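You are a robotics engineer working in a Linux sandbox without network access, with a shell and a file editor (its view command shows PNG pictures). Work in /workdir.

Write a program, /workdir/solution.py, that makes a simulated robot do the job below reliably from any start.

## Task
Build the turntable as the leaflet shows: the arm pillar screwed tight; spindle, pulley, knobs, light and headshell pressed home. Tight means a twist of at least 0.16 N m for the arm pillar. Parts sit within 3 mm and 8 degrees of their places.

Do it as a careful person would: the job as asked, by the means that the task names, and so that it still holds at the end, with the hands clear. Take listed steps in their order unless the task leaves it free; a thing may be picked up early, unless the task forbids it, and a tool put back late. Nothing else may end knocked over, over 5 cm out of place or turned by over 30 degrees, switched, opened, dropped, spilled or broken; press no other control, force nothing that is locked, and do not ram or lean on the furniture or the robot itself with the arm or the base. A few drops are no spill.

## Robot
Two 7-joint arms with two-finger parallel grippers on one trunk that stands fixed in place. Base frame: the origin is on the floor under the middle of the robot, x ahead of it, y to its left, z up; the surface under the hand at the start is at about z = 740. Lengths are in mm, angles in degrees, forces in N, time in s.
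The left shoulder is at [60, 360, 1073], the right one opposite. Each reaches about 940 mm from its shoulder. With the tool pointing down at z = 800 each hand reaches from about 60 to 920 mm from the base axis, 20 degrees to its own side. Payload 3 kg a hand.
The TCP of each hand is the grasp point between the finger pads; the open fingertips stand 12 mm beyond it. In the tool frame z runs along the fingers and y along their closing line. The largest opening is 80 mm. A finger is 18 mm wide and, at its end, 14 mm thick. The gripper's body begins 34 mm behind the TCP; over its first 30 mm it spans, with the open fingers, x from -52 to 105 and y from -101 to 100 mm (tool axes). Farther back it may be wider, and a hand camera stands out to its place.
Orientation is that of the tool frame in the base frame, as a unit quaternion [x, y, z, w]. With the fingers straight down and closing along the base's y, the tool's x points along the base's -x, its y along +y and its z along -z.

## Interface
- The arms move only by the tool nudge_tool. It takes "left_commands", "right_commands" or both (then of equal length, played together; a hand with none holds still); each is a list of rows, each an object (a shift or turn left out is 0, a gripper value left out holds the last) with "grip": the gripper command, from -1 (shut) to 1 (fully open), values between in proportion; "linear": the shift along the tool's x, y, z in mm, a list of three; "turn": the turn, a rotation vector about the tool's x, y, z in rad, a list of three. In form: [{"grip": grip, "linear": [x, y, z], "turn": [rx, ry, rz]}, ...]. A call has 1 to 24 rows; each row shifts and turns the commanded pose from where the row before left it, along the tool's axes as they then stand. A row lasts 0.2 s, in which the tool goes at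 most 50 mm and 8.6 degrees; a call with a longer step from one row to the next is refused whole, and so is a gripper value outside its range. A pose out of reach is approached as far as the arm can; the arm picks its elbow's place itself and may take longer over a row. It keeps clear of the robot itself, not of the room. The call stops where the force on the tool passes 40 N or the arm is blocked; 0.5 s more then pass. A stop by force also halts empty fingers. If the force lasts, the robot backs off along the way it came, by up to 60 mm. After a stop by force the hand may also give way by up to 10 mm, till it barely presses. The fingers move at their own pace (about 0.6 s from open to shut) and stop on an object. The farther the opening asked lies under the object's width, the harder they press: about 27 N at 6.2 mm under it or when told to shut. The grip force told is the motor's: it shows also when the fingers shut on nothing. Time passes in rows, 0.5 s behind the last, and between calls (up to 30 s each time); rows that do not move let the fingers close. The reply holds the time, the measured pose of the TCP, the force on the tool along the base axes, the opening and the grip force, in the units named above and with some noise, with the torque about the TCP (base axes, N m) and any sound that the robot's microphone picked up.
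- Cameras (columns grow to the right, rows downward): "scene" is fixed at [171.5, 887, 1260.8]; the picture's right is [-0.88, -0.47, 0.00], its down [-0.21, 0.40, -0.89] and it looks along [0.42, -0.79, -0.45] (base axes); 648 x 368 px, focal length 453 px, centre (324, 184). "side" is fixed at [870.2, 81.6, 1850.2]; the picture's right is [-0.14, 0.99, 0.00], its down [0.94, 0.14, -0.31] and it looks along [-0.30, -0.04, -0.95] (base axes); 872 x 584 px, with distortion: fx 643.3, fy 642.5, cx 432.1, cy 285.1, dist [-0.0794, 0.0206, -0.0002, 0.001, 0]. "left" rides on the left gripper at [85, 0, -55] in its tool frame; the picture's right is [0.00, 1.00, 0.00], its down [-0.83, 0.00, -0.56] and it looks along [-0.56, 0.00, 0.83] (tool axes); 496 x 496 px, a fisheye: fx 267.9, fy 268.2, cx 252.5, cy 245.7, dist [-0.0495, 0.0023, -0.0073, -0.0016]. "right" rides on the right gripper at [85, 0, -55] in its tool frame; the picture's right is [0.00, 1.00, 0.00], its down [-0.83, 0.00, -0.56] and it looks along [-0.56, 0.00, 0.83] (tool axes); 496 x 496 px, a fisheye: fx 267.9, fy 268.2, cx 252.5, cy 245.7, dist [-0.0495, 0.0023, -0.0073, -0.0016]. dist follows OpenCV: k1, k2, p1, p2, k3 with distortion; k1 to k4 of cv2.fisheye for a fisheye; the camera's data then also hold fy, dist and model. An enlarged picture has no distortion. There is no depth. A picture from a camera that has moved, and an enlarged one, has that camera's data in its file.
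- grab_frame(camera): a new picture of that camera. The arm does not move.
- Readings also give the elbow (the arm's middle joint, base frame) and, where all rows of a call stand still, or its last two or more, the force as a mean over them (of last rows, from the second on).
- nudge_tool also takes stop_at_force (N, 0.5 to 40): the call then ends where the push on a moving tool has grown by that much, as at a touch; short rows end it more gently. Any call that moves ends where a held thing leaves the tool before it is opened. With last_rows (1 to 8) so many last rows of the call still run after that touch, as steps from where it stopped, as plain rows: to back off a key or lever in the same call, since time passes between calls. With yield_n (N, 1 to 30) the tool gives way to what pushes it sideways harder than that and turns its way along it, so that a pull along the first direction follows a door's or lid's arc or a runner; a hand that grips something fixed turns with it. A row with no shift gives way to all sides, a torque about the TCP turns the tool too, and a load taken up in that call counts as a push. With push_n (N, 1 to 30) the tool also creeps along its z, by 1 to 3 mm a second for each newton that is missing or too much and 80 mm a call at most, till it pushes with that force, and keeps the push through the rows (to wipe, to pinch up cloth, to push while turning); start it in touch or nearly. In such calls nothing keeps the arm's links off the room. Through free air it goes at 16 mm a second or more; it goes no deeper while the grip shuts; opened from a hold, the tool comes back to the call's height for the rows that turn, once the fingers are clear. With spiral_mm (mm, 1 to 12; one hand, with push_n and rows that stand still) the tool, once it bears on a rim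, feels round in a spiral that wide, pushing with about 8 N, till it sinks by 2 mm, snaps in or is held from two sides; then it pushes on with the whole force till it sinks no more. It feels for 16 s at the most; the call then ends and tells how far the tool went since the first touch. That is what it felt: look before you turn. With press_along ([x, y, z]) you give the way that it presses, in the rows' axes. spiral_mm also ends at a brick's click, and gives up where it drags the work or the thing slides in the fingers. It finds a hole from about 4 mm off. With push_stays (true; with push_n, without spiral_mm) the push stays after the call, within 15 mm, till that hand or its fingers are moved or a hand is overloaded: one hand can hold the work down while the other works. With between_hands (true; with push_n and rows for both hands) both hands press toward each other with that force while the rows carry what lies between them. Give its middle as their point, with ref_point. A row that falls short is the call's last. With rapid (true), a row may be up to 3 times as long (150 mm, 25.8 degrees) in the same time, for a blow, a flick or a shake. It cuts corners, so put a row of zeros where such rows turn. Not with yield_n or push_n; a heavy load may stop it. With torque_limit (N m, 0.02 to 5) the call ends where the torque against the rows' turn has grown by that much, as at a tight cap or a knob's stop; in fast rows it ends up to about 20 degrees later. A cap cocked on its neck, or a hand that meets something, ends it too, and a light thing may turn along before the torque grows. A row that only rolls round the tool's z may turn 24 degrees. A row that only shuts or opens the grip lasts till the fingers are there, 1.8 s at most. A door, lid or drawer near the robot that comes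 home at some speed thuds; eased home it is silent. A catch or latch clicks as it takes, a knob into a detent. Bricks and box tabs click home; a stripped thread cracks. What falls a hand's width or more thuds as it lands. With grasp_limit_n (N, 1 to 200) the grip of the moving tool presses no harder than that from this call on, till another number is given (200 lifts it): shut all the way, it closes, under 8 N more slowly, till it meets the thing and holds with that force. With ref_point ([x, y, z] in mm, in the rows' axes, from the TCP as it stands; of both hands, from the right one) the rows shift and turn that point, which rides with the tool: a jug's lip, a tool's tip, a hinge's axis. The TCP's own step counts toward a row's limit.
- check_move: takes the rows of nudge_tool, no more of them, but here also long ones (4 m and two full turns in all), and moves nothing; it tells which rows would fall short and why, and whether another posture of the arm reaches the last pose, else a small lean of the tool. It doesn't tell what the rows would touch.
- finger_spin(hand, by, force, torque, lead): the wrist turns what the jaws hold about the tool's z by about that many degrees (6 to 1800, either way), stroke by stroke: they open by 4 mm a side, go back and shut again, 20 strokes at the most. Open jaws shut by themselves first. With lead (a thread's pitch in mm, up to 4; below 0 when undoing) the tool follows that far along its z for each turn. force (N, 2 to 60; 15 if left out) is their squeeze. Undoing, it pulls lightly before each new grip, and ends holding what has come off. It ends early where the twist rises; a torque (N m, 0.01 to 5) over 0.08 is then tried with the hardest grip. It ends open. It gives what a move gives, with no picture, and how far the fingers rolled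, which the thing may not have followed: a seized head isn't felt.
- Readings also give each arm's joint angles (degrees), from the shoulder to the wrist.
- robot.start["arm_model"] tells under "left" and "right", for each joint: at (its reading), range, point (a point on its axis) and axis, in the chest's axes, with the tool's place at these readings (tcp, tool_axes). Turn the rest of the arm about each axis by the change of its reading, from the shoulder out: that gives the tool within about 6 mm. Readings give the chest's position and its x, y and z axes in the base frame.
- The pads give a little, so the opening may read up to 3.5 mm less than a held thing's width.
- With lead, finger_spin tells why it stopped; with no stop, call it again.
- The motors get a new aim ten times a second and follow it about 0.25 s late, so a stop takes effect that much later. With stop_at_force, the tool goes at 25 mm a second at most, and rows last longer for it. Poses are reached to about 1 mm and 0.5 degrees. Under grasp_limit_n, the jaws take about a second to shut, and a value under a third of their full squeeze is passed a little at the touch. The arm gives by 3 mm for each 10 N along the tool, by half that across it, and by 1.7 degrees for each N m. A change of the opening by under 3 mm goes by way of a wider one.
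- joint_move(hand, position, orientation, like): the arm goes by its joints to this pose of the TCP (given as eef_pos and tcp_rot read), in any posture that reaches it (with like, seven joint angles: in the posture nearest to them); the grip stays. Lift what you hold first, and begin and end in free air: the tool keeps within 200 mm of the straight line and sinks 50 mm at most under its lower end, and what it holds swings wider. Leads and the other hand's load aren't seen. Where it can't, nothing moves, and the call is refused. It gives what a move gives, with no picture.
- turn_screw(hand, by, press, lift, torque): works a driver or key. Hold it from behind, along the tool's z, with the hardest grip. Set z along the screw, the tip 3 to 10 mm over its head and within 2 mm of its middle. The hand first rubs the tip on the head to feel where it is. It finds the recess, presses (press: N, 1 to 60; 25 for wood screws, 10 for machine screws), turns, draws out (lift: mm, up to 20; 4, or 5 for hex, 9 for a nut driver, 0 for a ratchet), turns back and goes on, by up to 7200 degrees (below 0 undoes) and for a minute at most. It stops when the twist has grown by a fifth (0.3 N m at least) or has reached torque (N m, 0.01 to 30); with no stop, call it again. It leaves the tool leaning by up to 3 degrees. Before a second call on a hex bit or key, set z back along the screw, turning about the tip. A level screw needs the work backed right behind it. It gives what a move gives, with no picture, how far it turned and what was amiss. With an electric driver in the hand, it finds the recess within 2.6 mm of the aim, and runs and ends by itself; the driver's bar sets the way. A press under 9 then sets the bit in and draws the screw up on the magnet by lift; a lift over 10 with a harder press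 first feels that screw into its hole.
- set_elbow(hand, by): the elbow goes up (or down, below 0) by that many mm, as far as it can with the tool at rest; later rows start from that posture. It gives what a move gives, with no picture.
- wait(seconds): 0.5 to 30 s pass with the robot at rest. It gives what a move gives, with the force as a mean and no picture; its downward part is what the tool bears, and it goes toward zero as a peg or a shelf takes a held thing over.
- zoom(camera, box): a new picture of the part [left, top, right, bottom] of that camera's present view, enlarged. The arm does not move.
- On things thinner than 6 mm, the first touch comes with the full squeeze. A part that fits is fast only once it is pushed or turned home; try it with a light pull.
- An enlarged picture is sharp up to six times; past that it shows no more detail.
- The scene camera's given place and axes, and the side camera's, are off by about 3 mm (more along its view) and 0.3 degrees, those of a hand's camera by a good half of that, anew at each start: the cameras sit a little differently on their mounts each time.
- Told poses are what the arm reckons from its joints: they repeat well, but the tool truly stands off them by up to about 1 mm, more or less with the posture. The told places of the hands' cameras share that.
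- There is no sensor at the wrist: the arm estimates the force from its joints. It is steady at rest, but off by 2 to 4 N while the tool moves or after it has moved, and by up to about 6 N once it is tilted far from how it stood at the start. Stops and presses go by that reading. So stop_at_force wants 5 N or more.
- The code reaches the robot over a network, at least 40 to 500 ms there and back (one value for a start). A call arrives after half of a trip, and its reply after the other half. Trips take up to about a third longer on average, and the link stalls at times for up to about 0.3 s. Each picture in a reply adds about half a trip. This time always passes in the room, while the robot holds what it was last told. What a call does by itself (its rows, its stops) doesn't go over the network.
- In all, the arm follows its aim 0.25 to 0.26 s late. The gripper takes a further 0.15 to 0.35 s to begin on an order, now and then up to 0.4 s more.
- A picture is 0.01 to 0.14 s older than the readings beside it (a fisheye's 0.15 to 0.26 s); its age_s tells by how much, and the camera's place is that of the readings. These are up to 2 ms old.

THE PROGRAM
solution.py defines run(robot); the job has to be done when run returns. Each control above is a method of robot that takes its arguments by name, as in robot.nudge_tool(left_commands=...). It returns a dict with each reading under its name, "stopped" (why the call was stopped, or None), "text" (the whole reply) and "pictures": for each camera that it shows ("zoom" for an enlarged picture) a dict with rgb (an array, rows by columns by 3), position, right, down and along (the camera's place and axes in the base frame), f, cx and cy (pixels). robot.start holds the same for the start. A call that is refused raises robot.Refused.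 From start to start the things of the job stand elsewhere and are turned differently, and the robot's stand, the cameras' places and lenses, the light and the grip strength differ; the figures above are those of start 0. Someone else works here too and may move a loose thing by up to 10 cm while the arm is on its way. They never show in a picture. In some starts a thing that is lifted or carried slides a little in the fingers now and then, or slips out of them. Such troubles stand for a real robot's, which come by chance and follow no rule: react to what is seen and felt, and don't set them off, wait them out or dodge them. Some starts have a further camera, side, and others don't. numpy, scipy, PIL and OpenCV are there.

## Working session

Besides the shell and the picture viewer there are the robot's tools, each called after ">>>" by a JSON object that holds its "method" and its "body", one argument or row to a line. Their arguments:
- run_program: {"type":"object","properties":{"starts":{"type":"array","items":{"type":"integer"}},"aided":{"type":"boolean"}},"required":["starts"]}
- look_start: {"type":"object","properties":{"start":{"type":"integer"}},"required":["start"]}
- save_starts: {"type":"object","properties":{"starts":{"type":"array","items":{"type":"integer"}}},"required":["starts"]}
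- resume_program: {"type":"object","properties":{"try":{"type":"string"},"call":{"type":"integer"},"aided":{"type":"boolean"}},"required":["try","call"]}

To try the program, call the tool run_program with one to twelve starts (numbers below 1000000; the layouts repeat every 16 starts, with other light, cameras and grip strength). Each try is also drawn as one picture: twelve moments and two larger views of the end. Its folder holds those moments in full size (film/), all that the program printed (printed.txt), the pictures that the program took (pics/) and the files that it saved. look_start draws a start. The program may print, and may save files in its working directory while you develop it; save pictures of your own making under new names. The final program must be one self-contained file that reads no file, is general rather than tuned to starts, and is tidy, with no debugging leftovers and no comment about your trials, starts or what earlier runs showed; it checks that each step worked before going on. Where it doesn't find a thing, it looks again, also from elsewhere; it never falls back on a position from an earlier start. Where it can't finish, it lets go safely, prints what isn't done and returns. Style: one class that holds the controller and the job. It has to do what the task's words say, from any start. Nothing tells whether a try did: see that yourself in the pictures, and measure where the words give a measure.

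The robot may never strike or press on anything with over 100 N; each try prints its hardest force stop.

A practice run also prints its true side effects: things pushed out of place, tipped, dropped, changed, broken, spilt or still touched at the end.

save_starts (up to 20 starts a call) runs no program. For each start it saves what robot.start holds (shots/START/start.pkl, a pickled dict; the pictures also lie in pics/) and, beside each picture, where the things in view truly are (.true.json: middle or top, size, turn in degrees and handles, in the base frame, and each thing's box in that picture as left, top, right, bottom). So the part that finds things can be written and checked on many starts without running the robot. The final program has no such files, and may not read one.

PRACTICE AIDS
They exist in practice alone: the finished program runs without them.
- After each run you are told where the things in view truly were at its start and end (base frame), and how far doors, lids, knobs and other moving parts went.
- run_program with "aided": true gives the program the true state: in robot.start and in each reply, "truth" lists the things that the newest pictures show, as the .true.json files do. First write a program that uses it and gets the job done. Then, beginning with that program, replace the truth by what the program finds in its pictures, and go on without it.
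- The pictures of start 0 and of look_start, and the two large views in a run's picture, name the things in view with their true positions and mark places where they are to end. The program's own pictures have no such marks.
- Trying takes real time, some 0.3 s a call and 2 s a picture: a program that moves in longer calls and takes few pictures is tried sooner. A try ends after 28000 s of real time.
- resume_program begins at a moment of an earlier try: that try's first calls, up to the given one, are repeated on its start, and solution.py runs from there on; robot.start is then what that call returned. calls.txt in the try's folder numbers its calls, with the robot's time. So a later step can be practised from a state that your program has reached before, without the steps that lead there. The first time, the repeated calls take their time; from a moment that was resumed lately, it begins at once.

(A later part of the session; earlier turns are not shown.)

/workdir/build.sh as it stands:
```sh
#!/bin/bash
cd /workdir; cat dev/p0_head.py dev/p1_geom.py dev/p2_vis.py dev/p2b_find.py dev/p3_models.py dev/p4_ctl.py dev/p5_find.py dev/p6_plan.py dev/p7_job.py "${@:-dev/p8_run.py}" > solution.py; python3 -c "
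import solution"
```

```bash
cd /workdir && cat dev/p3_models.py dev/p6_plan.py
```

```text
# ---------------------------------------------------------------- the kit (mm)

def peg(radius, height, at):
    return lathe([(radius, 0), (radius, height - 1), (radius - 1, height)], (*at, 0))


PLINTH_HEIGHT, HOLDER_HEIGHT = 44.1, 20.0
PLINTH = [box((-140, 140), (-105, 105), (-PLINTH_HEIGHT, 0), 10),
          ring(5.28, (-40, 8, 0)), ring(3.28, (20, -89, 0)), box((94.7, 105.3), (-19.3, -14.7), (0, 0)),
          peg(2, 12, (-83.2, 33.2)), peg(3, 14.7, (-69, 58.3)), peg(3, 12.7, (-120, -79)),
          peg(3, 12.7, (62, -81)), peg(4, 11.8, (100, 58)),
          *(ring(2.6, (x, y, 1.2)) for x, y in ((-128, 93), (128, 93), (128, -93), (-85, -96)))]
HOLDER = [box((-55, 55), (-100, 100), (-HOLDER_HEIGHT, 0), 4), ring(3.7, (-30, -70, 0)), ring(5.75, (-30, 70, 0))]
LEAFLET_SLOPE = pose((0, 0, 5), turn("x", 60))
LEAFLET = moved([box((-212, 212), (0, 301), (0, 0))], LEAFLET_SLOPE)
LEAFLET_BOARD = moved([box((-212, 212), (0, 301), (-5, -1))], LEAFLET_SLOPE)
KNOB = [lathe([(9.37, 0), (9.43, 12.9), (9.37, 16.5), (7.89, 18)]), ring(3.3, (0, 0, 0))]


def part(shape, seat, entry, grasp, width, fit="loose", way=(0, 0, -1), turns=None, spins=(90,), rises=(0, 3), span=0):
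    """One part of the kit.

    seat: its place on the plinth. entry, way: how far and in which direction it slides to get there.
    grasp, width: where the pads hold it and how far apart. fit: loose, press or screw.
    A loose part that goes on sideways slides on its mount without a stop.
    turns: the turns about its upright axis that look alike; None for a round part.
    spins, rises: from which sides and how much higher it can be held. span: its width above the grasp, if greater.
    """
    cloud, way = skin(shape, 3.0), np.array(way, float)
    lead = cloud[cloud @ way > (cloud @ way).max() - 0.1]
    return Data(shape=shape, seat=pose(seat), entry=entry, way=way, grasp=np.array(grasp, float), width=width,
                fit=fit, turns=turns, spins=spins, rises=rises, opening=max(width, span) + 10, cloud=cloud,
                mouth=seat + (lead.min(0) + lead.max(0)) / 2 - entry * way, spacing=len(cloud) ** 0.5 / 25,
                sideways=not way[2], slides=not way[2] and fit == "loose")


PARTS = {
    "motor pulley": part([lathe([(8.03, 0), (8.03, 11.6), (8.03, 13.8), (7.05, 14.8)]), ring(2.3, (0, 0, 0))],
                         (-83.2, 33.2, 0), 12, (0, 0, 13.5), 16, "press"),
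    "idler wheel": part([lathe([(8.38, 0), (8.38, 3.8), (19.65, 3.8), (19.65, 10.6), (18.68, 11.67), (8.38, 11.67),
                                (8.38, 15)]), ring(3.25, (0, 0, 15.25))], (-69, 58.3, 0), 14.7, (0, 0, 13.5), 39),
    "spindle": part([lathe([(4, 0), (5, 1), (5, 16), (11, 16), (11, 27.8), (3.6, 27.8), (3.6, 70.5), (2.05, 72)])],
                    (-40, 8, -16), 16, (0, 0, 43), 7.5, "press", rises=(0, 8, 16)),
    "stylus light": part([lathe([(2.2, 0), (3, 0.8), (3, 11), (7, 11), (7, 41.3), (7, 47.4), (7, 49.8), (5.8, 51)])],
                         (20, -89, -11), 11, (0, 0, 34), 14, "press", rises=(0, 10)),
    "pitch knob": part(KNOB, (62, -81, 0), 12.7, (0, 0, 14.5), 18.7, "press"),
    "volume knob": part(KNOB, (-120, -79, 0), 12.7, (0, 0, 14.5), 18.7, "press"),
    "arm pillar": part([lathe([(14.7, 0), (14.83, 15.5), (9, 15.7), (9, 33.7), (4, 34), (4, 50.5), (2.5, 52)]),
                        ring(4.2, (0, 0, 0))], (100, 58, 0), 11.8, (0, 0, 20), 29.7, "screw"),
    "arm rest": part([box((-5, 5), (-2, 2), (0, 12)), box((-9, 9), (-7, 7), (12, 26), 1.2),
                      box((-3.9, 3.9), (-3.9, 3.9), (26, 52.2)), box((-8.4, 8.4), (-4.8, 4.8), (52.2, 56.2)),
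                      box((-8.4, -4.5), (-4.8, 4.8), (56.2, 65.3)), box((4.5, 8.4), (-4.8, 4.8), (56.2, 65.3))],
                     (100, -17, -12), 12, (0, 0, 41), 8, turns=(0, 180), spins=(90, 0), span=17),
    "platter": part([lathe([(82.5, 0), (82.5, 22.4), (79.9, 22.4), (79.9, 24.2), (18.5, 24.2), (18.5, 40)]),
                     ring(71.3, (0, 0, 24.2)), ring(45.6, (0, 0, 24.2)), ring(4.3, (0, 0, 40))],
                    (-40, 8, 3), 53, (0, 0, 37.5), 37),
    "record weight": part([lathe([(22.8, 0), (22.64, 6), (15.75, 6), (15.75, 20), (13.8, 22)]), ring(4, (0, 0, 0))],
                          (-40, 8, 43), 13, (0, 0, 19.5), 31.4),
    "tonearm": part([lathe([(12, 0), (12, 18.7), (12, 23), (9, 26)]),
                     lathe([(6.4, -105), (6.4, -94.2), (6.4, -91), (4, -91), (4, 43), (3, 44)], (0, 0, 14), "y")],
                    (100, 58, 34), 18, (0, 0, 15), 24, turns=(0,), spins=(90, -90)),
    "headshell": part([box((-7.6, 7.6), (-20, 8.8), (0, 5.9), 1), box((-8.1, 8.1), (-19.1, 8), (5.9, 15.1)),
                       box((-8.9, 8.9), (-23.3, 9.8), (15.1, 18.8), 1),
                       lathe([(6, 7), (6, 14.5), (3, 14.5), (3, 22.8), (2.2, 23.6)], (0, 0, 14.9), "y"),
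                       ring(2.1, (-5.6, -5.8, 19)), ring(2.1, (5.6, -5.8, 19))],
                      (100, -61.5, 33.1), 9, (0, -5, 15.5), 18, "press", (0, 1, 0), (0,), (90, -90)),
    "counterweight": part([box((-11, 11), (-8.8, 8.8), (0, 22), 3, "y"),
                           ring(4.3, (0, -8.8, 11), "y"), ring(4.3, (0, 8.8, 11), "y")],
                          (100, 86, 37), 25, (0, 0, 14), 22, "loose", (0, -1, 0), (0, 180)),
}
SHAPES = {"plinth": PLINTH, "holder": HOLDER, "leaflet": LEAFLET, **{n: p.shape for n, p in PARTS.items()}}
CLOUDS = {"plinth": skin(PLINTH, 6), "holder": skin(HOLDER, 6), "leaflet": skin(LEAFLET, 8),
          **{n: p.cloud for n, p in PARTS.items()}}
LEAFLET_STAND = np.vstack([CLOUDS["leaflet"], [(x, y, z) for x in (-212, 212) for y in range(0, 200, 8)
                                               for z in range(0, min(5 + 7 * y // 4, 266), 8)]])
WALL = np.array(list(itertools.product([0], range(-700, 900, 12), range(740, 1200, 12))))
IN_HOLDER = {"arm rest": pose((-30, 0, -12)), "tonearm": pose((30, 39.5, 0))}
SLENDER = ("spindle", "stylus light", "arm rest")
HOLLOW = ("motor pulley", "pitch knob", "volume knob")
LEVEL_FACES = {"plinth": 0.0, "holder": 0.0, "platter": 24.2}

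# Typical log brightness, redness and blueness.
GOLD, STEEL, BLACK, WHITE = (4.2, 0.29, -0.79), (4.55, 0.11, -0.2), (3.7, 0.06, -0.08), (4.9, 0.07, -0.1)
COLOURS = {"plinth": (4.4, -0.47, -0.03), "holder": (4.55, 0.2, -0.33), "leaflet": (4.65, 0.04, -0.09),
           "motor pulley": GOLD, "idler wheel": (4.25, 0.62, -0.2), "spindle": STEEL, "stylus light": STEEL,
           "pitch knob": (4.2, 0.9, -0.2), "volume knob": WHITE, "arm pillar": BLACK, "arm rest": BLACK,
           "platter": (4.18, 0.06, -0.06), "record weight": GOLD, "tonearm": STEEL, "headshell": (4.55, 0.53, -0.56),
           "counterweight": (4.4, 0.05, -0.08)}
COLOUR_SPREAD, HAND_SHADOW = (0.5, 0.2, 0.3), (0.4, 0, 0)
ARM_REST_EDGES = 0.7  # The other edges of the arm rest are black on black.
CERTAIN, LIKELY = 0.4, 0.27


def bounds(name, where):
    """The middle of a thing at a pose and the radius of a ball round it."""
    low, high = CLOUDS[name].min(0), CLOUDS[name].max(0)
    return apply(where, (low + high) / 2), norm(high - low) / 2


def toppled(where):
    return lean_of(where) > 35


def lying(where):
    """Whether a part at a pose is neither upright nor upside down."""
    return toppled(where) and lean_of(where) < 160


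def look_alikes(name, where):
    """The poses of a part that look the same as one, as far as a hand can make use of them."""
    if lying(where):
        return [where]
    return where @ np.array([upright(0, 0, 0, angle) for angle in PARTS[name].turns or range(0, 360, 8)])


def laid(name, rotation):
    """The pose at which a part so turned has its middle over the origin and its lowest point at its height."""
    x, y, _ = rotation @ bounds(name, np.eye(4))[0]
    return pose((-x, -y, -(CLOUDS[name] @ rotation[2]).min()), rotation)


@functools.cache
def resting_poses(name):
    """The poses in which a part stays put on a level face, the upright one first."""
    part, rotations = PARTS[name], [np.eye(3)]
    grid = np.random.default_rng(0).uniform(part.cloud.min(0), part.cloud.max(0), (40000, 3))
    centre = grid[np.any([inside(solid, grid, 0) for solid in part.shape], axis=0)].mean(0)
    for axis in "xy" if part.turns else "y":
        turned = [turn(axis, angle) for angle in range(360)]
        heights = np.array([((centre - part.cloud) @ rotation[2]).max() for rotation in turned])
        steady = (heights == minimum_filter1d(heights, 25, mode="wrap")) & (heights < 2.4 * heights.min())
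        rotations += [turned[angle] for angle in np.flatnonzero(steady) if (part.turns or angle <= 180)
                      and all(turned[angle][2] @ other[2] < 0.998 for other in rotations)]
    return [laid(name, rotation) for rotation in rotations]


# ---------------------------------------------------------------- the hands (mm, tool frame)

TABLE, OVERHEAD, CLEAR = 740.0, 1035.0, 45.0
SLIDING = (0.2, 0.2, 3.0, 0.3, 3.0, 0.3)
STIFFNESS, TWIST = 2.5, 0.26
SIDES, OTHER = {"left": 1, "right": -1}, {"left": "right", "right": "left"}
PARKING = {hand: hand_pose((380, 540 * side, OVERHEAD), 0) for hand, side in SIDES.items()}
TABLE_AREA = np.array([(200, -640), (1130, 760)])
SURVEY = {"left": np.array([(380, 400), (380, 130), (630, 130), (880, 130), (880, 400), (880, 700), (630, 400)]),
          "right": np.array([(380, -360), (380, -130), (630, -130), (880, -130), (880, -360), (630, -360)])}
CAMERA_AT = np.array([85.0, 0.0, -55.0])
CAMERA_ALONG = unit(np.array([-85.0, 0.0, 125.0]))
CAMERA_AXES = np.array([(0, 1, 0), np.cross(CAMERA_ALONG, (0, 1, 0)), CAMERA_ALONG])
PALM = box((-24, 32), (-101, 101), (-110, -34))
HOUSING = [PALM, box((-53, -24), (-16, 16), (-110, -44)), box((32, 106), (-17, 17), (-110, -49)),
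           box((-62, 62), (-62, 62), (-290, -110))]
HOUSING_CORNERS = skin(HOUSING, 999)
FINGERTIPS = np.array([(x, y, 12) for x in (-9, 9) for y in (-25, 25)])


def fingers(opening):
    """The blocks that make up both fingers at an opening."""
    return [box(xs, sorted(side * (opening / 2 + np.array(ys))), zs) for side in (-1, 1) for xs, ys, zs in (
        ((-9, 9), (0, 14.5), (-6, 12)), ((-10, 10), (8, 21), (-17, -6)), ((-11, 11), (0, 27), (-34, -26)),
        ((-11, 11), (14, 27), (-26, -17)))]


def pad_edges(opening):
    """The sharp edges of both pads as the hand's own camera sees them."""
    lines = []
    for side in (-1, 1):
        inner, joint, outer = side * (opening / 2 + np.array([0.5, 8.24, 9.34]))
        across = sorted((inner, outer))
        lines += [box((8.72, 8.72), (outer, outer), (-6, 7.5)), box((-8.72, 8.72), (joint, joint), (-6, -6)),
                  box((-8.72, -8.72), across, (-6, -6)), box((8.72, 8.72), across, (8.89, 8.89))]
    return lines


def hand_clearance(tool, opening, cloud):
    """The least distances from a cloud of points to the housing and to the fingers of a hand."""
    local = apply(inv(tool), cloud)
    local = local[(np.abs(local[:, :2]) < 130).all(1) & (local[:, 2] < 30)]
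    by_fingers = (np.abs(local[:, :2]) < (30, 90)).all(1) & (local[:, 2] < 10.5)
    return clearance(HOUSING, local), clearance(fingers(opening), local[by_fingers])


def letting_go(name, grasp):
    """The opening at which a hand comes clear of a part."""
    return max(PARTS[name].opening, grasp.width + 10)


@functools.cache
def grasps(name, steepest):
    """The ways to hold an upright part, the plainest first.

    hold is the hand's pose in the part's frame. A squat round part may also be taken with the hand to one side
    of it (take) and opened wider, so that the closing fingers draw it away from what stands beside it.
    """
    part, found = PARTS[name], []
    room = 0 if part.turns or name in SLENDER else min(18, 40 - part.opening / 2)
    manners = {(0, 14, 0), (0, 0, 2)} | {(aside, 2 * room, 2 + 0.7 * room) for aside in (room, -room)}
    for tilt, spin, rise, short in itertools.product(range(-steepest, steepest + 1, 5), part.spins, part.rises, (0, 5)):
        dip = (12 - short) * math.cos(math.radians(tilt)) + 9 * math.sin(math.radians(abs(tilt))) - 12
        hold = hand_pose(part.grasp + UP * (rise + max(dip, 0)), spin, tilt) @ pose((0, 0, -short))
        if (abs(tilt) >= 30 or not short) and clearance(HOUSING, apply(inv(hold), part.cloud)) > 1.5:
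            found += [Data(hold=hold, take=hold @ pose((0, aside, 0)), width=part.width, opening=part.opening + wider,
                           firm=True, cost=(tilt / 10) ** 2 + abs(tilt) / 5 + rise / 3 + short + cost)
                      for aside, wider, cost in sorted(manners)]
    return sorted(found, key=lambda grasp: grasp.cost)


def level_axes(where):
    """The directions of a pose's axes, either way, that lie about level."""
    return [sign * where[:3, axis] for axis in range(3) for sign in (1, -1) if abs(where[2, axis]) < 0.3]


def low_grasps(name, where, firm):
    """The ways to hold a part as it lies, with the fingertips clear of the ground, the firmest first.

    Firm ones have the pads square on the part; the others, from any side, only serve to shift it.
    """
    step = max(3.0, bounds(name, where)[1] / 14)
    points, found = apply(where, skin(PARTS[name].shape, step / 3)), []
    middle, floor = points.mean(0), points[:, 2].min()
    lifts = np.arange(0, (0.55 if firm else 0.75) * np.ptp(points[:, 2]), 1.5 * step)
    headings = [math.degrees(math.atan2(-x, y)) for x, y, _ in level_axes(where)]
    for heading in headings if firm else sum(headings[:1]) + np.arange(0, 360, 10):
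        ahead = turn("z", heading)[:, 0]
        span = (points - middle) @ ahead
        for tilt, along, lift in itertools.product(range(-55, 31, 5 if firm else 11),
                                                   np.arange(span.min(), span.max(), step * (1 if firm else 2)), lifts):
            tool = hand_pose(middle + along * ahead, heading, tilt)
            tool[2, 3] += floor + 1.5 + lift - apply(tool, FINGERTIPS)[:, 2].min()
            local = apply(inv(tool), points)
            off_pad = np.maximum(np.abs(local[:, 0]), np.abs(local[:, 2] - 3))
            between, beside = local[off_pad < 7.5], local[off_pad < 10.5, 1]
            if not len(between) or not np.ptp(beside) - (0.4 if firm else 4) < np.ptp(between[:, 1]) < 66:
                continue
            low, high = between[:, 1].min(), between[:, 1].max()
            touch = min(norm(np.ptp(between[np.abs(between[:, 1] - y) < 0.25], axis=0)) for y in (low, high))
            tool, local = tool @ pose((0, (low + high) / 2, 0)), local - (0, (low + high) / 2, 0)
            if ((touch > 3.5 or not firm) and clearance(HOUSING, local[::5]) > 2
                    and clearance(fingers(high - low)[1::4], local) > 1):
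                hold, room = inv(where) @ tool, min(35 - (high - low) / 2, 20)
                cost = 40 / np.clip(touch, 3, 12) + abs(along) / 10 + abs(tilt) / 20
                manners = [(0, 14, 0), (0, 8, 10), (room, 8 + 2 * room, 20), (-room, 8 + 2 * room, 20)]
                found += [Data(hold=hold, take=hold @ pose((0, aside, 0)), width=high - low, opening=high - low + wider,
                               firm=firm, cost=cost + more) for aside, wider, more in manners[:1 if firm else 4]]
    return sorted(found, key=lambda grasp: grasp.cost)

    # ------------------------------------------------------------ planning

    def pose_cost(self, hand, tool, opening, cloud):
        """How awkward a pose is; infinite where it is out of reach or the hand would touch something."""
        if apply(tool, HOUSING_CORNERS)[:, 2].min() < TABLE + 5 or apply(tool, FINGERTIPS)[:, 2].min() < TABLE - 2:
            return math.inf
        stretch, wrist = self.stretch(hand, tool), self.wrist_turn(hand, tool)
        slant = 180 - lean_of(tool)
        crowded = norm((tool - PARKING[OTHER[hand]])[:2, 3]) < 300
        if not 235 < stretch < 716 or abs(wrist) > 158 or slant > 66 or crowded:
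            return math.inf
        housing, tips = hand_clearance(tool, opening, cloud)
        if housing < 3.5 or tips < 1.0:
            return math.inf
        failures = sum(distance < 120 and angle < 20 for distance, angle in (gap(tool, a) for a in self.awkward))
        return ((wrist / 110) ** 4 + 0.3 * ((wrist - 30) / 90) ** 2 + (max(stretch - 670, 280 - stretch, 0) / 20) ** 2
                + (14 / min(housing, 25)) ** 2 + (4 / min(tips, 15)) ** 2 + (slant / 40) ** 4 + 5 * failures)

    def surroundings(self, name, where):
        """A cloud of points over all that a hand might touch while it holds a part at a pose."""
        cloud = np.vstack([self.cloud(name), self.leaflet_cloud()])
        return cloud[norm(cloud - where[:3, 3], axis=1) < 380]

    def rough_grasps(self, name):
        """The best rough grasps for which there is room round a part as it lies."""
        start, cloud = self.place[name], self.surroundings(name, self.place[name])
        usable = (grasp for grasp in low_grasps(name, start, False)
                  if any(self.pose_cost(hand, start @ grasp.take, grasp.opening, cloud) < math.inf for hand in SIDES))
        return list(itertools.islice(usable, 600))

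    def plan(self, name, start, goals, holds):
        """The handiest way to bring a part to one of some poses with one grasp; it costs infinity if there is none."""
        starts, best = look_alikes(name, start), Data(cost=math.inf)
        at_start, at_goal = self.surroundings(name, start), self.surroundings(name, goals[0])
        part, lead_in = PARTS[name], [0 * UP]
        if part.sideways and self.near_seat(name, goals[0]):
            lead_in.append(35 * UP - (part.entry + 5) * self.place["plinth"][:3, :3] @ part.way)

        def put_cost(goal):
            return max(self.pose_cost(hand, shifted(goal, offset) @ grasp.hold, letting_go(name, grasp), at_goal)
                       for offset in lead_in)

        for grasp, hand in itertools.product(holds, SIDES):
            if grasp.cost < best.cost:
                take, source = min(((self.pose_cost(hand, p @ grasp.take, grasp.opening, at_start), p)
                                    for p in starts), key=itemgetter(0))
                if grasp.cost + take < best.cost:
                    put, target = min(((put_cost(p), p) for p in goals), key=itemgetter(0))
                    if grasp.cost + take + put < best.cost:
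                        best = Data(hand=hand, grasp=grasp, source=source, target=target, cost=grasp.cost + take + put)
        return best

    def free_spots(self, name):
        """Free places on the table at which a part can be put down to be taken anew, the handiest first."""
        front = [(self.table_front + 130, y) for y in (-220, 220)]
        table = cv2.convexHull(np.array(self.table_points + front, np.float32))
        others = KDTree(np.vstack([self.cloud(name), self.leaflet_cloud()])[:, :2])
        spots = np.array([spot for spot in itertools.product(range(380, 800, 20), range(-400, 520, 20))
                          if cv2.pointPolygonTest(table, spot, True) >= -20])
        room = others.query(spots)[0] - bounds(name, np.eye(4))[1]
        merit = np.minimum(room, 110) - norm(spots - (560, 0), axis=1) / 10
        chosen = []
        for spot in spots[np.argsort(-merit)][room[np.argsort(-merit)] > 15]:
            if all(norm(spot - other) > 70 for other in chosen):
                chosen.append(spot)
        return [upright(*spot, TABLE) for spot in chosen[:8]]

    def next_leg(self, name):
        """The plan that takes a part to its seat, or else to a place from which it can go on; and which of the two."""
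        part, start = PARTS[name], self.place[name]
        seats = look_alikes(name, self.place["plinth"] @ part.seat)
        if toppled(start):
            return self.righting_leg(name, seats)
        best, final = self.plan(name, start, seats, grasps(name, 0 if part.fit == "screw" else 60)), True
        if best.cost > (60 if name in SLENDER else 20) and not self.near_seat(name, start):
            least = best.cost - 8
            yaws = range(0, 360 // len(part.turns), 45) if part.turns else (0,)
            spots = [spun(spot, yaw) for spot in self.free_spots(name) for yaw in yaws]
            onward = [(self.plan(name, spot, seats, grasps(name, 0)).cost, spot) for spot in spots]
            for rough in (False, True):
                if not rough or least == math.inf:
                    holds = self.rough_grasps(name) if rough else grasps(name, 60)
                    for cost, spot in sorted(onward, key=itemgetter(0))[:6]:
                        leg = self.plan(name, start, look_alikes(name, spot), holds) if cost < least else best
                        if leg.cost + cost < least:
                            best, least, final = leg, leg.cost + cost, False
        return best, final

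    def tipping_leg(self, name, start, holds, seats, spots):
        """The plan that swings a toppled part up: a slender one straight into its seat, any other on the table."""
        slender = name in SLENDER
        best, final = self.plan(name, start, seats, holds if slender else []), True
        for spot, swing, axis in itertools.product(spots, (90,) if slender else (80, 70), level_axes(start)):
            tipped = laid(name, Rotation.from_rotvec(axis * swing, degrees=True).as_matrix() @ start[:3, :3])
            if best.cost > 25 + 35 * slender and lean_of(tipped) < lean_of(start) - 50:
                leg = self.plan(name, start, [spun(spot, yaw) @ tipped for yaw in range(0, 360, 20)],
                                [grasp for grasp in holds if abs((start @ grasp.hold)[:3, 1] @ axis) > 0.9])
                if leg.cost + 30 * slender < best.cost:
                    best, final = leg, False
        return best, final

    def righting_leg(self, name, seats):
        """Tip a toppled part up; where it lies badly for that, first lay it on a free spot."""
        start, spots = self.place[name], self.free_spots(name)
        holds = low_grasps(name, start, True)
        best, final = self.tipping_leg(name, start, holds, seats, spots[:2])
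        if best.cost > 40:
            any_holds = sorted(holds + self.rough_grasps(name), key=lambda grasp: grasp.cost)
            foot = math.degrees(math.atan2(-start[1, 2], -start[0, 2]))
            for spot, yaw in itertools.product(spots, (0, 180, 90, -90)):
                relay = spot @ laid(name, turn("z", yaw - foot) @ start[:3, :3])
                leg = self.plan(name, start, [relay], any_holds)
                if leg.cost < math.inf and self.tipping_leg(name, relay, holds, seats, [spot])[0].cost < best.cost - 15:
                    return leg, False
        return best, final

    def resting_place(self):
        """Where the held part can best be set down again."""
        held, cloud = self.held, np.vstack([self.cloud(), self.leaflet_cloud()])
        turned = laid(held.name, held.source[:3, :3])
        spots = [spun(spot, yaw) @ turned for spot in self.free_spots(held.name) for yaw in range(0, 360, 30)]
        return min([held.source] + spots, key=lambda spot: 3 * (spot is not held.source)
                   + self.pose_cost(held.hand, self.tool_for(spot), held.opening, cloud))

    def near_seat(self, name, where):
        """Whether a part at a pose is already on its way into its seat."""
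        part = PARTS[name]
        off = apply(inv(self.place["plinth"]), where[:3, 3]) - part.seat[:3, 3]
        return -part.entry + 2 < off @ part.way < 9 and norm(np.cross(off, part.way)) < 3.5

    def standpoints(self, point, distance):
        """A hand and two poses from which its camera sees a point from different sides."""
        cloud, options = np.vstack([self.cloud(), self.leaflet_cloud()]), []
        blinds = self.solids() + [solid for where in self.leaflets for solid in moved(LEAFLET_BOARD, where)]
        for hand, yaw, tilt, far in itertools.product(SIDES, range(0, 360, 20), (-20, 0, 15), (0, 50)):
            tool = hand_pose(point, yaw, tilt) @ pose(-CAMERA_AT - (distance + far) * CAMERA_ALONG)
            covered = hidden(point[None] + UP * 3, apply(tool, CAMERA_AT), blinds)[0]
            cost = self.pose_cost(hand, tool @ pose((0, 0, 15)), 80, cloud) + 20 * covered + abs(tilt) / 10 + far / 10
            options.append((cost, hand, yaw, tool))
        cost, hand, yaw, first = min(options, key=itemgetter(0))
        if cost == math.inf:
            raise Setback("a spot cannot be looked at")
        others = [(cost + 10 * (abs(wrap(way - yaw)) < 70), tool) for cost, side, way, tool in options if side == hand]
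        return hand, [first, min(others, key=itemgetter(0))[1]]

    def safe_height(self, hand, poses):
        """The height of the TCP at which a hand and its load pass over all but the leaflets along some poses."""
        cloud, height = self.cloud(), TABLE
        aside = KDTree([p[:2, 3] for p in poses]).query(cloud[:, :2])[0]
        for points in (np.vstack([self.load(hand), (0, 55, 15), (0, -55, 15)]), HOUSING_CORNERS):
            width = min(norm(points, axis=1).max(), 125) + 20
            drop = max(-(points @ p[2, :3]).min() for p in poses)
            height = max(height, cloud[aside < width, 2].max(initial=TABLE) + drop + 18)
        return height

    def way_over(self, hand, goal):
        """A route that rises, crosses over everything and comes down to a pose.

        It bends toward the robot where it would meet a leaflet or go out of reach.
        """
        start, leaflets, load = self.tool(hand), self.leaflet_cloud(), self.load(hand)[::7]
        tree, farthest = KDTree(leaflets), max(self.stretch(hand, start), self.stretch(hand, goal), 712) + 3
        for front in (math.inf, 720, 640, 560, 480, 400):
            corners = [start, *(shifted(p, (front - p[0, 3], 0, 0)) for p in (start, goal) if p[0, 3] > front), goal]
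            height = max(self.safe_height(hand, self.path(hand, corners[1:], 20)), start[2, 3], goal[2, 3])
            route = [shifted(p, UP * (height - p[2, 3])) for p in corners]
            poses = self.path(hand, route, 20)
            room = [min(*hand_clearance(p, self.opening(hand), leaflets), tree.query(apply(p, load))[0].min(initial=99))
                    for p in poses]
            if min(room) >= min(room[0], room[-1], 15) - 1 and max(self.stretch(hand, p) for p in poses) < farthest:
                return route + [goal]
        height = max(OVERHEAD + load[:, 2].max(initial=0), start[2, 3], goal[2, 3])
        return [shifted(p, UP * (height - p[2, 3])) for p in (start, goal)] + [goal]

    def travel(self, hand, goal):
        self.move(hand, *self.way_over(hand, goal), pace=20 if self.holds(hand) else 45)

    def park(self, hand):
        """Take a hand out of the way. An empty arm that is stuck or has its elbow out goes there by its joints."""
        goal = PARKING[hand]
        try:
            if max(gap(self.tool(hand), goal)) > 20:
                self.travel(hand, goal)
        except Setback:
            self.slide(hand, UP * max(OVERHEAD - self.tool(hand)[2, 3], 0), pace=20, stop_at_force=15)
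            if self.holds(hand) or self.tool(hand)[2, 3] < OVERHEAD - 20:
                raise
        if not self.holds(hand) and (self.askew(hand) or max(gap(self.tool(hand), goal)) > 20):
            self.call("joint_move", hand=hand, position=goal[:3, 3].tolist(), like=list(self.posture[hand]),
                      orientation=Rotation.from_matrix(goal[:3, :3]).as_quat().tolist())

    def make_ready(self, hand):
        """Give a hand room to work."""
        self.park(OTHER[hand])
        if self.askew(hand) and not self.holds(hand):
            self.park(hand)

    def viewpoint(self, hand, above, point):
        """A pose near `above` from which the held part and the fingers hide least of what lies round a point."""
        marks = apply(self.place["plinth"], skin(self.assembly()[1:], 2.5))
        marks = np.vstack([marks[norm(marks - point, axis=1) < 9], point])
        blinds = fingers(self.opening(hand)) + moved(SHAPES[self.held.name], self.held.pose)
        heading, options = turn("z", hand_angles(above)[0]), []
        cloud = np.vstack([self.cloud(), self.leaflet_cloud()])
        for offset in itertools.product((0, 30, 60, 120), (0, -28, 28), (0, 30)):
            tool = shifted(above, heading @ offset)
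            if not any(offset) or (self.pose_cost(hand, tool, 0, cloud) < math.inf
                                   and KDTree(cloud).query(apply(tool, self.load(hand)[::7]))[0].min() > 10):
                lost = hidden(marks, apply(tool, CAMERA_AT), moved(blinds, tool)).mean()
                options.append((lost + norm(offset) / 300, tool))
        return min(options, key=itemgetter(0))[1]
```

```bash
cd /workdir && ./build.sh && cp solution.py final_candidate.py && rm -rf dev_028 && cp -r dev dev_028 && tail -5 solution.py
```

```text
            self.finish()


def run(robot):
    TurntableBuilder(robot).run()
```

>>> {"method": "run_program", "body": {
  "starts": [113,119,120,123,125],
  "aided": false
}}

```text
start 113: the program ran to its end; ended at 1162 s after 712 calls; force stops 0; side effects: none; picture: runs/028_start113/film.png
truly, at the start (base frame, mm): turntable plinth middle [554.0, -28.0, 769.0], turned -172.0 degrees; idler wheel middle [867.0, 294.0, 747.0], turned 41.0 degrees; platter middle [604.0, 226.0, 760.0], turned 93.0 degrees; record weight middle [762.0, -97.0, 751.0], turned 49.0 degrees; arm rest middle [666.0, -256.0, 781.0], turned -84.0 degrees; tonearm middle [682.0, -315.0, 773.0], turned -84.0 degrees; counterweight middle [475.0, -318.0, 751.0], turned -99.0 degrees; spindle middle [484.0, -257.0, 776.0], turned -20.0 degrees; motor pulley middle [731.0, 204.0, 748.0], turned -14.0 degrees; arm pillar middle [547.0, -432.0, 766.0], turned -127.0 degrees; headshell middle [449.0, -368.0, 750.0], turned -107.0 degrees; stylus light middle [780.0, -21.0, 765.0], turned -87.0 degrees; volume knob middle [815.0, 390.0, 749.0], turned -146.0 degrees; pitch knob middle [875.0, 220.0, 749.0], turned -6.0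 degrees; turntable parts holder middle [669.0, -286.0, 757.0], turned -84.0 degrees; yellow filter middle [535.0, 455.0, 748.0], turned -90.0 degrees
truly, at the end (base frame, mm): turntable plinth middle [554.0, -27.0, 769.0], turned -171.0 degrees; idler wheel middle [631.0, -75.0, 792.0], turned -43.0 degrees; platter middle [595.0, -29.0, 807.0], turned 73.0 degrees; record weight middle [594.0, -29.0, 838.0], turned 86.0 degrees; arm rest middle [452.0, -25.0, 805.0], turned 8.0 degrees; tonearm middle [459.0, -69.0, 831.0], turned -172.0 degrees; counterweight middle [467.0, -127.0, 832.0], turned 8.0 degrees; spindle middle [594.0, -29.0, 804.0], turned 0.0 degrees; motor pulley middle [641.0, -48.0, 792.0], turned -32.0 degrees; arm pillar middle [463.0, -100.0, 810.0], turned -83.0 degrees; headshell middle [446.0, 19.0, 827.0], turned -173.0 degrees; stylus light middle [521.0, 58.0, 799.0], turned -26.0 degrees; volume knob middle [661.0, 69.0, 793.0], turned -166.0 degrees; pitch knob middle [480.0, 44.0, 793.0], turned 28.0 degrees; blue filter middle [535.0, 590.0, 748.0], turned -90.0 degrees; yellow filter middle [535.0, 455.0, 748.0], turned -90.0 degrees
Setback: the platter has slipped from the left hand.
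The turntable is built.

start 119: the program ran to its end; ended at 1448 s after 792 calls; force stops 0; side effects: none; picture: runs/028_start119/film.png
truly, at the start (base frame, mm): turntable plinth middle [655.0, 53.0, 769.0], turned -90.0 degrees; idler wheel middle [869.0, 361.0, 747.0], turned 89.0 degrees; platter middle [568.0, 325.0, 760.0], turned -75.0 degrees; record weight middle [667.0, -334.0, 751.0], turned 80.0 degrees; arm rest middle [601.0, -151.0, 781.0], turned -93.0 degrees; tonearm middle [608.0, -211.0, 773.0], turned -93.0 degrees; counterweight middle [654.0, -271.0, 751.0], turned -89.0 degrees; spindle middle [443.0, 59.0, 776.0], turned 102.0 degrees; motor pulley middle [727.0, 257.0, 748.0], turned -129.0 degrees; arm pillar middle [762.0, -237.0, 766.0], turned 19.0 degrees; headshell middle [467.0, -276.0, 750.0], turned -114.0 degrees; stylus light middle [436.0, 8.0, 765.0], turned -45.0 degrees; volume knob middle [777.0, 405.0, 749.0], turned -167.0 degrees; pitch knob middle [741.0, 340.0, 749.0], turned 21.0 degrees; turntable parts holder middle [600.0, -181.0, 757.0], turned -93.0 degrees; leaflet middle [879.0, 71.0, 873.0], turned -90.0 degrees
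truly, at the end (base frame, mm): turntable plinth middle [654.0, 53.0, 769.0], turned -90.0 degrees; idler wheel middle [712.0, 123.0, 792.0], turned 112.0 degrees; platter middle [662.0, 93.0, 807.0], turned -102.0 degrees; record weight middle [661.0, 94.0, 838.0], turned 87.0 degrees; arm rest middle [637.0, -47.0, 805.0], turned -90.0 degrees; tonearm middle [681.0, -47.0, 831.0], turned -90.0 degrees; counterweight middle [740.0, -46.0, 832.0], turned -90.0 degrees; spindle middle [662.0, 93.0, 804.0], turned 91.0 degrees; motor pulley middle [687.0, 137.0, 792.0], turned -155.0 degrees; arm pillar middle [712.0, -46.0, 810.0], turned 40.0 degrees; headshell middle [592.0, -47.0, 827.0], turned -89.0 degrees; stylus light middle [565.0, 33.0, 799.0], turned -55.0 degrees; volume knob middle [575.0, 173.0, 793.0], turned 167.0 degrees; pitch knob middle [573.0, -9.0, 793.0], turned -37.0 degrees; yellow filter middle [535.0, 555.0, 748.0], turned -90.0 degrees; red filter middle [565.0, 620.0, 748.0], turned -90.0 degrees
Setback: the arm pillar is not where it was.
Setback: the counterweight has slipped from the right hand.
The turntable is built.

start 120: the program ran to its end; ended at 1109 s after 681 calls; force stops 0; side effects: none; picture: runs/028_start120/film.png
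truly, at the start (base frame, mm): turntable plinth middle [478.0, 66.0, 769.0], turned 178.0 degrees; idler wheel middle [760.0, 374.0, 747.0], turned 33.0 degrees; platter middle [490.0, 388.0, 760.0], turned -90.0 degrees; record weight middle [498.0, -286.0, 751.0], turned -140.0 degrees; arm rest middle [583.0, -92.0, 781.0], turned -89.0 degrees; tonearm middle [594.0, -152.0, 773.0], turned -89.0 degrees; counterweight middle [616.0, -241.0, 751.0], turned -115.0 degrees; spindle middle [666.0, 150.0, 776.0], turned -25.0 degrees; motor pulley middle [676.0, 206.0, 748.0], turned -154.0 degrees; arm pillar middle [763.0, 34.0, 766.0], turned -5.0 degrees; headshell middle [495.0, -218.0, 750.0], turned -82.0 degrees; stylus light middle [747.0, -83.0, 765.0], turned 110.0 degrees; volume knob middle [728.0, 141.0, 749.0], turned -43.0 degrees; pitch knob middle [585.0, 269.0, 749.0], turned 124.0 degrees; turntable parts holder middle [584.0, -122.0, 757.0], turned -89.0 degrees; leaflet middle [909.0, 110.0, 873.0], turned -90.0 degrees
truly, at the end (base frame, mm): turntable plinth middle [477.0, 67.0, 769.0], turned 178.0 degrees; idler wheel middle [545.0, 7.0, 792.0], turned -45.0 degrees; platter middle [517.0, 58.0, 807.0], turned -128.0 degrees; record weight middle [517.0, 58.0, 838.0], turned -122.0 degrees; arm rest middle [378.0, 87.0, 805.0], turned -1.0 degrees; tonearm middle [377.0, 43.0, 831.0], turned 178.0 degrees; counterweight middle [375.0, -16.0, 832.0], turned -2.0 degrees; spindle middle [517.0, 58.0, 804.0], turned -47.0 degrees; motor pulley middle [560.0, 32.0, 792.0], turned -95.0 degrees; arm pillar middle [376.0, 12.0, 810.0], turned -57.0 degrees; headshell middle [379.0, 132.0, 827.0], turned 178.0 degrees; stylus light middle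 [460.0, 157.0, 799.0], turned 136.0 degrees; volume knob middle [600.0, 143.0, 793.0], turned -87.0 degrees; pitch knob middle [418.0, 150.0, 793.0], turned -177.0 degrees; yellow filter middle [535.0, 605.0, 748.0], turned -90.0 degrees; red filter middle [565.0, 670.0, 748.0], turned -90.0 degrees
The turntable is built.

start 123: the program ran to its end; ended at 1685 s after 881 calls; force stops 0; side effects: none; picture: runs/028_start123/film.png
truly, at the start (base frame, mm): turntable plinth middle [586.0, 69.0, 769.0], turned -88.0 degrees; idler wheel middle [840.0, 348.0, 747.0], turned -115.0 degrees; platter middle [603.0, 315.0, 760.0], turned -90.0 degrees; record weight middle [465.0, -148.0, 751.0], turned 44.0 degrees; arm rest middle [646.0, -122.0, 781.0], turned -93.0 degrees; tonearm middle [652.0, -183.0, 773.0], turned -93.0 degrees; counterweight middle [706.0, -259.0, 751.0], turned -67.0 degrees; spindle middle [853.0, -283.0, 776.0], turned 131.0 degrees; motor pulley middle [741.0, 119.0, 748.0], turned -3.0 degrees; arm pillar middle [793.0, -355.0, 766.0], turned -172.0 degrees; headshell middle [549.0, -291.0, 750.0], turned -70.0 degrees; stylus light middle [385.0, -148.0, 765.0], turned -154.0 degrees; volume knob middle [711.0, 456.0, 749.0], turned -109.0 degrees; pitch knob middle [770.0, 268.0, 749.0], turned -174.0 degrees; turntable parts holder middle [644.0, -152.0, 757.0], turned -93.0 degrees
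truly, at the end (base frame, mm): turntable plinth middle [585.0, 69.0, 769.0], turned -88.0 degrees; idler wheel middle [641.0, 140.0, 792.0], turned -148.0 degrees; platter middle [592.0, 109.0, 807.0], turned -114.0 degrees; record weight middle [592.0, 109.0, 838.0], turned 60.0 degrees; arm rest middle [572.0, -32.0, 805.0], turned -88.0 degrees; tonearm middle [616.0, -30.0, 831.0], turned -88.0 degrees; counterweight middle [674.0, -28.0, 832.0], turned -89.0 degrees; spindle middle [592.0, 109.0, 804.0], turned 137.0 degrees; motor pulley middle [616.0, 153.0, 792.0], turned -51.0 degrees; arm pillar middle [646.0, -29.0, 810.0], turned -136.0 degrees; headshell middle [527.0, -34.0, 827.0], turned -88.0 degrees; stylus light middle [497.0, 46.0, 799.0], turned -138.0 degrees; volume knob middle [502.0, 186.0, 793.0], turned -138.0 degrees; pitch knob middle [506.0, 4.0, 793.0], turned 122.0 degrees; yellow filter middle [535.0, 555.0, 748.0], turned -90.0 degrees; red filter middle [565.0, 620.0, 748.0], turned -90.0 degrees
Setback: the spindle has slipped from the right hand.
Setback: the counterweight has slipped from the right hand.
Setback: the counterweight has slipped from the left hand.
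The turntable is built.

start 125: the program ran to its end; ended at 1227 s after 749 calls; force stops 0; side effects: none; picture: runs/028_start125/film.png
truly, at the start (base frame, mm): turntable plinth middle [696.0, 119.0, 769.0], turned 107.0 degrees; idler wheel middle [839.0, 466.0, 747.0], turned 123.0 degrees; platter middle [569.0, 405.0, 760.0], turned 84.0 degrees; record weight middle [551.0, -306.0, 751.0], turned 71.0 degrees; arm rest middle [637.0, -94.0, 781.0], turned -95.0 degrees; tonearm middle [642.0, -154.0, 773.0], turned -95.0 degrees; counterweight middle [657.0, -269.0, 751.0], turned -88.0 degrees; spindle middle [911.0, -193.0, 776.0], turned 175.0 degrees; motor pulley middle [715.0, 476.0, 748.0], turned -167.0 degrees; arm pillar middle [798.0, -223.0, 766.0], turned 68.0 degrees; headshell middle [450.0, -192.0, 750.0], turned -54.0 degrees; stylus light middle [517.0, 19.0, 765.0], turned -123.0 degrees; volume knob middle [923.0, 345.0, 749.0], turned 172.0 degrees; pitch knob middle [764.0, 400.0, 749.0], turned 179.0 degrees; turntable parts holder middle [635.0, -124.0, 757.0], turned -95.0 degrees; leaflet middle [968.0, 95.0, 873.0], turned -90.0 degrees
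truly, at the end (base frame, mm): turntable plinth middle [695.0, 119.0, 769.0], turned 107.0 degrees; idler wheel middle [660.0, 36.0, 792.0], turned 86.0 degrees; platter middle [700.0, 78.0, 807.0], turned 54.0 degrees; record weight middle [699.0, 79.0, 838.0], turned 99.0 degrees; arm rest middle [682.0, 220.0, 805.0], turned -73.0 degrees; tonearm middle [639.0, 206.0, 831.0], turned 107.0 degrees; counterweight middle [583.0, 189.0, 832.0], turned -73.0 degrees; spindle middle [699.0, 78.0, 804.0], turned 171.0 degrees; motor pulley middle [688.0, 30.0, 792.0], turned 166.0 degrees; arm pillar middle [610.0, 197.0, 810.0], turned 124.0 degrees; headshell middle [725.0, 232.0, 827.0], turned 107.0 degrees; stylus light middle [774.0, 165.0, 799.0], turned -144.0 degrees; volume knob middle [806.0, 28.0, 793.0], turned -136.0 degrees; pitch knob middle [754.0, 202.0, 793.0], turned 158.0 degrees; yellow filter middle [585.0, 605.0, 748.0], turned -90.0 degrees; red filter middle [615.0, 670.0, 748.0], turned -90.0 degrees
Setback: the platter is not where it was.
The turntable is built.
```

```bash
cd /workdir; ls runs/028_start113 | head; cat > chk.py <<'E'
import re, sys, numpy as np
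SEAT = {"motor pulley": (-83.2, 33.2, 792), "idler wheel": (-69, 58.3, 792), "spindle": (-40, 8, 804), "stylus light": (20, -89, 799), "pitch knob": (62, -81, 793), "volume knob": (-120, -79, 793), "arm pillar": (100, 58, 810), "arm rest": (100, -17, 805), "platter": (-40, 8, 807), "record weight": (-40, 8, 838), "tonearm": (100, 27.5, 831), "headshell": (100, -61.5, 827), "counterweight": (100, 86, 832)}
for line in open(sys.argv[1]):
    if not line.strip(): continue
    tag, rest = line.split(":", 1)
    T = {m[0].strip(): (np.array(eval(m[1])), float(m[2])) for m in re.findall(r"([a-z ]+) middle (\[[^\]]*\]), turned (-?[\d.]+)", rest)}
    # plinth frame from spindle and pillar (the plinth's turn is only given to a degree)
    p, a = T["turntable plinth"]; names = ["motor pulley", "idler wheel", "spindle", "stylus light", "pitch knob", "volume knob", "arm pillar"]
    best = min(((sum(np.sum((np.array([[np.cos(t), np.sin(t)], [-np.sin(t), np.cos(t)]]) @ (T[n][0][:2] - p[:2]) - SEAT[n][:2]) ** 2) for n in names), t) for t in np.radians(a + np.arange(-.6, .61, .05))))[1]
    R = np.array([[np.cos(best), np.sin(best)], [-np.sin(best), np.cos(best)]])
    off = {n: np.r_[R @ (T[n][0][:2] - p[:2]), T[n][0][2]] - s for n, s in SEAT.items()}
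    worst = sorted(off, key=lambda n: -np.linalg.norm(off[n]))[:3]
    print(tag, [(n, off[n].round(1).tolist()) for n in worst], "yaws", [round((T[n][1] - a + 90) % 180 - 90) for n in ("arm rest", "tonearm", "headshell", "counterweight")])
E
cat > ends.txt <<'E'
113: turntable plinth middle [554.0, -27.0, 769.0], turned -171.0 degrees; idler wheel middle [631.0, -75.0, 792.0], turned -43.0 degrees; platter middle [595.0, -29.0, 807.0], turned 73.0 degrees; record weight middle [594.0, -29.0, 838.0], turned 86.0 degrees; arm rest middle [452.0, -25.0, 805.0], turned 8.0 degrees; tonearm middle [459.0, -69.0, 831.0], turned -172.0 degrees; counterweight middle [467.0, -127.0, 832.0], turned 8.0 degrees; spindle middle [594.0, -29.0, 804.0], turned 0.0 degrees; motor pulley middle [641.0, -48.0, 792.0], turned -32.0 degrees; arm pillar middle [463.0, -100.0, 810.0], turned -83.0 degrees; headshell middle [446.0, 19.0, 827.0], turned -173.0 degrees; stylus light middle [521.0, 58.0, 799.0], turned -26.0 degrees; volume knob middle [661.0, 69.0, 793.0], turned -166.0 degrees; pitch knob middle [480.0, 44.0, 793.0], turned 28.0 degrees
119: turntable plinth middle [654.0, 53.0, 769.0], turned -90.0 degrees; idler wheel middle [712.0, 123.0, 792.0], turned 112.0 degrees; platter middle [662.0, 93.0, 807.0], turned -102.0 degrees; record weight middle [661.0, 94.0, 838.0], turned 87.0 degrees; arm rest middle [637.0, -47.0, 805.0], turned -90.0 degrees; tonearm middle [681.0, -47.0, 831.0], turned -90.0 degrees; counterweight middle [740.0, -46.0, 832.0], turned -90.0 degrees; spindle middle [662.0, 93.0, 804.0], turned 91.0 degrees; motor pulley middle [687.0, 137.0, 792.0], turned -155.0 degrees; arm pillar middle [712.0, -46.0, 810.0], turned 40.0 degrees; headshell middle [592.0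, -47.0, 827.0], turned -89.0 degrees; stylus light middle [565.0, 33.0, 799.0], turned -55.0 degrees; volume knob middle [575.0, 173.0, 793.0], turned 167.0 degrees; pitch knob middle [573.0, -9.0, 793.0], turned -37.0 degrees
120: turntable plinth middle [477.0, 67.0, 769.0], turned 178.0 degrees; idler wheel middle [545.0, 7.0, 792.0], turned -45.0 degrees; platter middle [517.0, 58.0, 807.0], turned -128.0 degrees; record weight middle [517.0, 58.0, 838.0], turned -122.0 degrees; arm rest middle [378.0, 87.0, 805.0], turned -1.0 degrees; tonearm middle [377.0, 43.0, 831.0], turned 178.0 degrees; counterweight middle [375.0, -16.0, 832.0], turned -2.0 degrees; spindle middle [517.0, 58.0, 804.0], turned -47.0 degrees; motor pulley middle [560.0, 32.0, 792.0], turned -95.0 degrees; arm pillar middle [376.0, 12.0, 810.0], turned -57.0 degrees; headshell middle [379.0, 132.0, 827.0], turned 178.0 degrees; stylus light middle [460.0, 157.0, 799.0], turned 136.0 degrees; volume knob middle [600.0, 143.0, 793.0], turned -87.0 degrees; pitch knob middle [418.0, 150.0, 793.0], turned -177.0 degrees
123: turntable plinth middle [585.0, 69.0, 769.0], turned -88.0 degrees; idler wheel middle [641.0, 140.0, 792.0], turned -148.0 degrees; platter middle [592.0, 109.0, 807.0], turned -114.0 degrees; record weight middle [592.0, 109.0, 838.0], turned 60.0 degrees; arm rest middle [572.0, -32.0, 805.0], turned -88.0 degrees; tonearm middle [616.0, -30.0, 831.0], turned -88.0 degrees; counterweight middle [674.0, -28.0, 832.0], turned -89.0 degrees; spindle middle [592.0, 109.0, 804.0], turned 137.0 degrees; motor pulley middle [616.0, 153.0, 792.0], turned -51.0 degrees; arm pillar middle [646.0, -29.0, 810.0], turned -136.0 degrees; headshell middle [527.0, -34.0, 827.0], turned -88.0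 degrees; stylus light middle [497.0, 46.0, 799.0], turned -138.0 degrees; volume knob middle [502.0, 186.0, 793.0], turned -138.0 degrees; pitch knob middle [506.0, 4.0, 793.0], turned 122.0 degrees
125: turntable plinth middle [695.0, 119.0, 769.0], turned 107.0 degrees; idler wheel middle [660.0, 36.0, 792.0], turned 86.0 degrees; platter middle [700.0, 78.0, 807.0], turned 54.0 degrees; record weight middle [699.0, 79.0, 838.0], turned 99.0 degrees; arm rest middle [682.0, 220.0, 805.0], turned -73.0 degrees; tonearm middle [639.0, 206.0, 831.0], turned 107.0 degrees; counterweight middle [583.0, 189.0, 832.0], turned -73.0 degrees; spindle middle [699.0, 78.0, 804.0], turned 171.0 degrees; motor pulley middle [688.0, 30.0, 792.0], turned 166.0 degrees; arm pillar middle [610.0, 197.0, 810.0], turned 124.0 degrees; headshell middle [725.0, 232.0, 827.0], turned 107.0 degrees; stylus light middle [774.0, 165.0, 799.0], turned -144.0 degrees; volume knob middle [806.0, 28.0, 793.0], turned -136.0 degrees; pitch knob middle [754.0, 202.0, 793.0], turned 158.0 degrees
E
python3 chk.py ends.txt
```

```text
calls.txt
film
film.png
pics
printed.txt
solution.py
113 [('arm pillar', [0.8, 0.7, 0.0]), ('counterweight', [0.8, 0.0, 0.0]), ('spindle', [0.7, -0.1, 0.0])] yaws [-1, -1, -2, -1]
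119 [('record weight', [-1.0, -0.9, 0.0]), ('arm pillar', [-0.8, -0.3, 0.0]), ('idler wheel', [-0.8, -0.1, 0.0])] yaws [0, 0, 1, 0]
120 [('tonearm', [-0.7, -0.7, 0.0]), ('volume knob', [-0.8, -0.4, 0.0]), ('motor pulley', [-0.7, -0.5, 0.0])] yaws [1, 0, 0, 0]
123 [('headshell', [1.0, 0.1, 0.0]), ('arm rest', [0.5, 0.7, 0.0]), ('motor pulley', [0.3, 0.6, 0.0])] yaws [0, 0, 0, -1]
125 [('headshell', [-1.0, -0.7, 0.0]), ('platter', [-0.6, -0.6, 0.0]), ('arm rest', [0.3, -0.6, 0.0])] yaws [0, 0, 0, 0]
```

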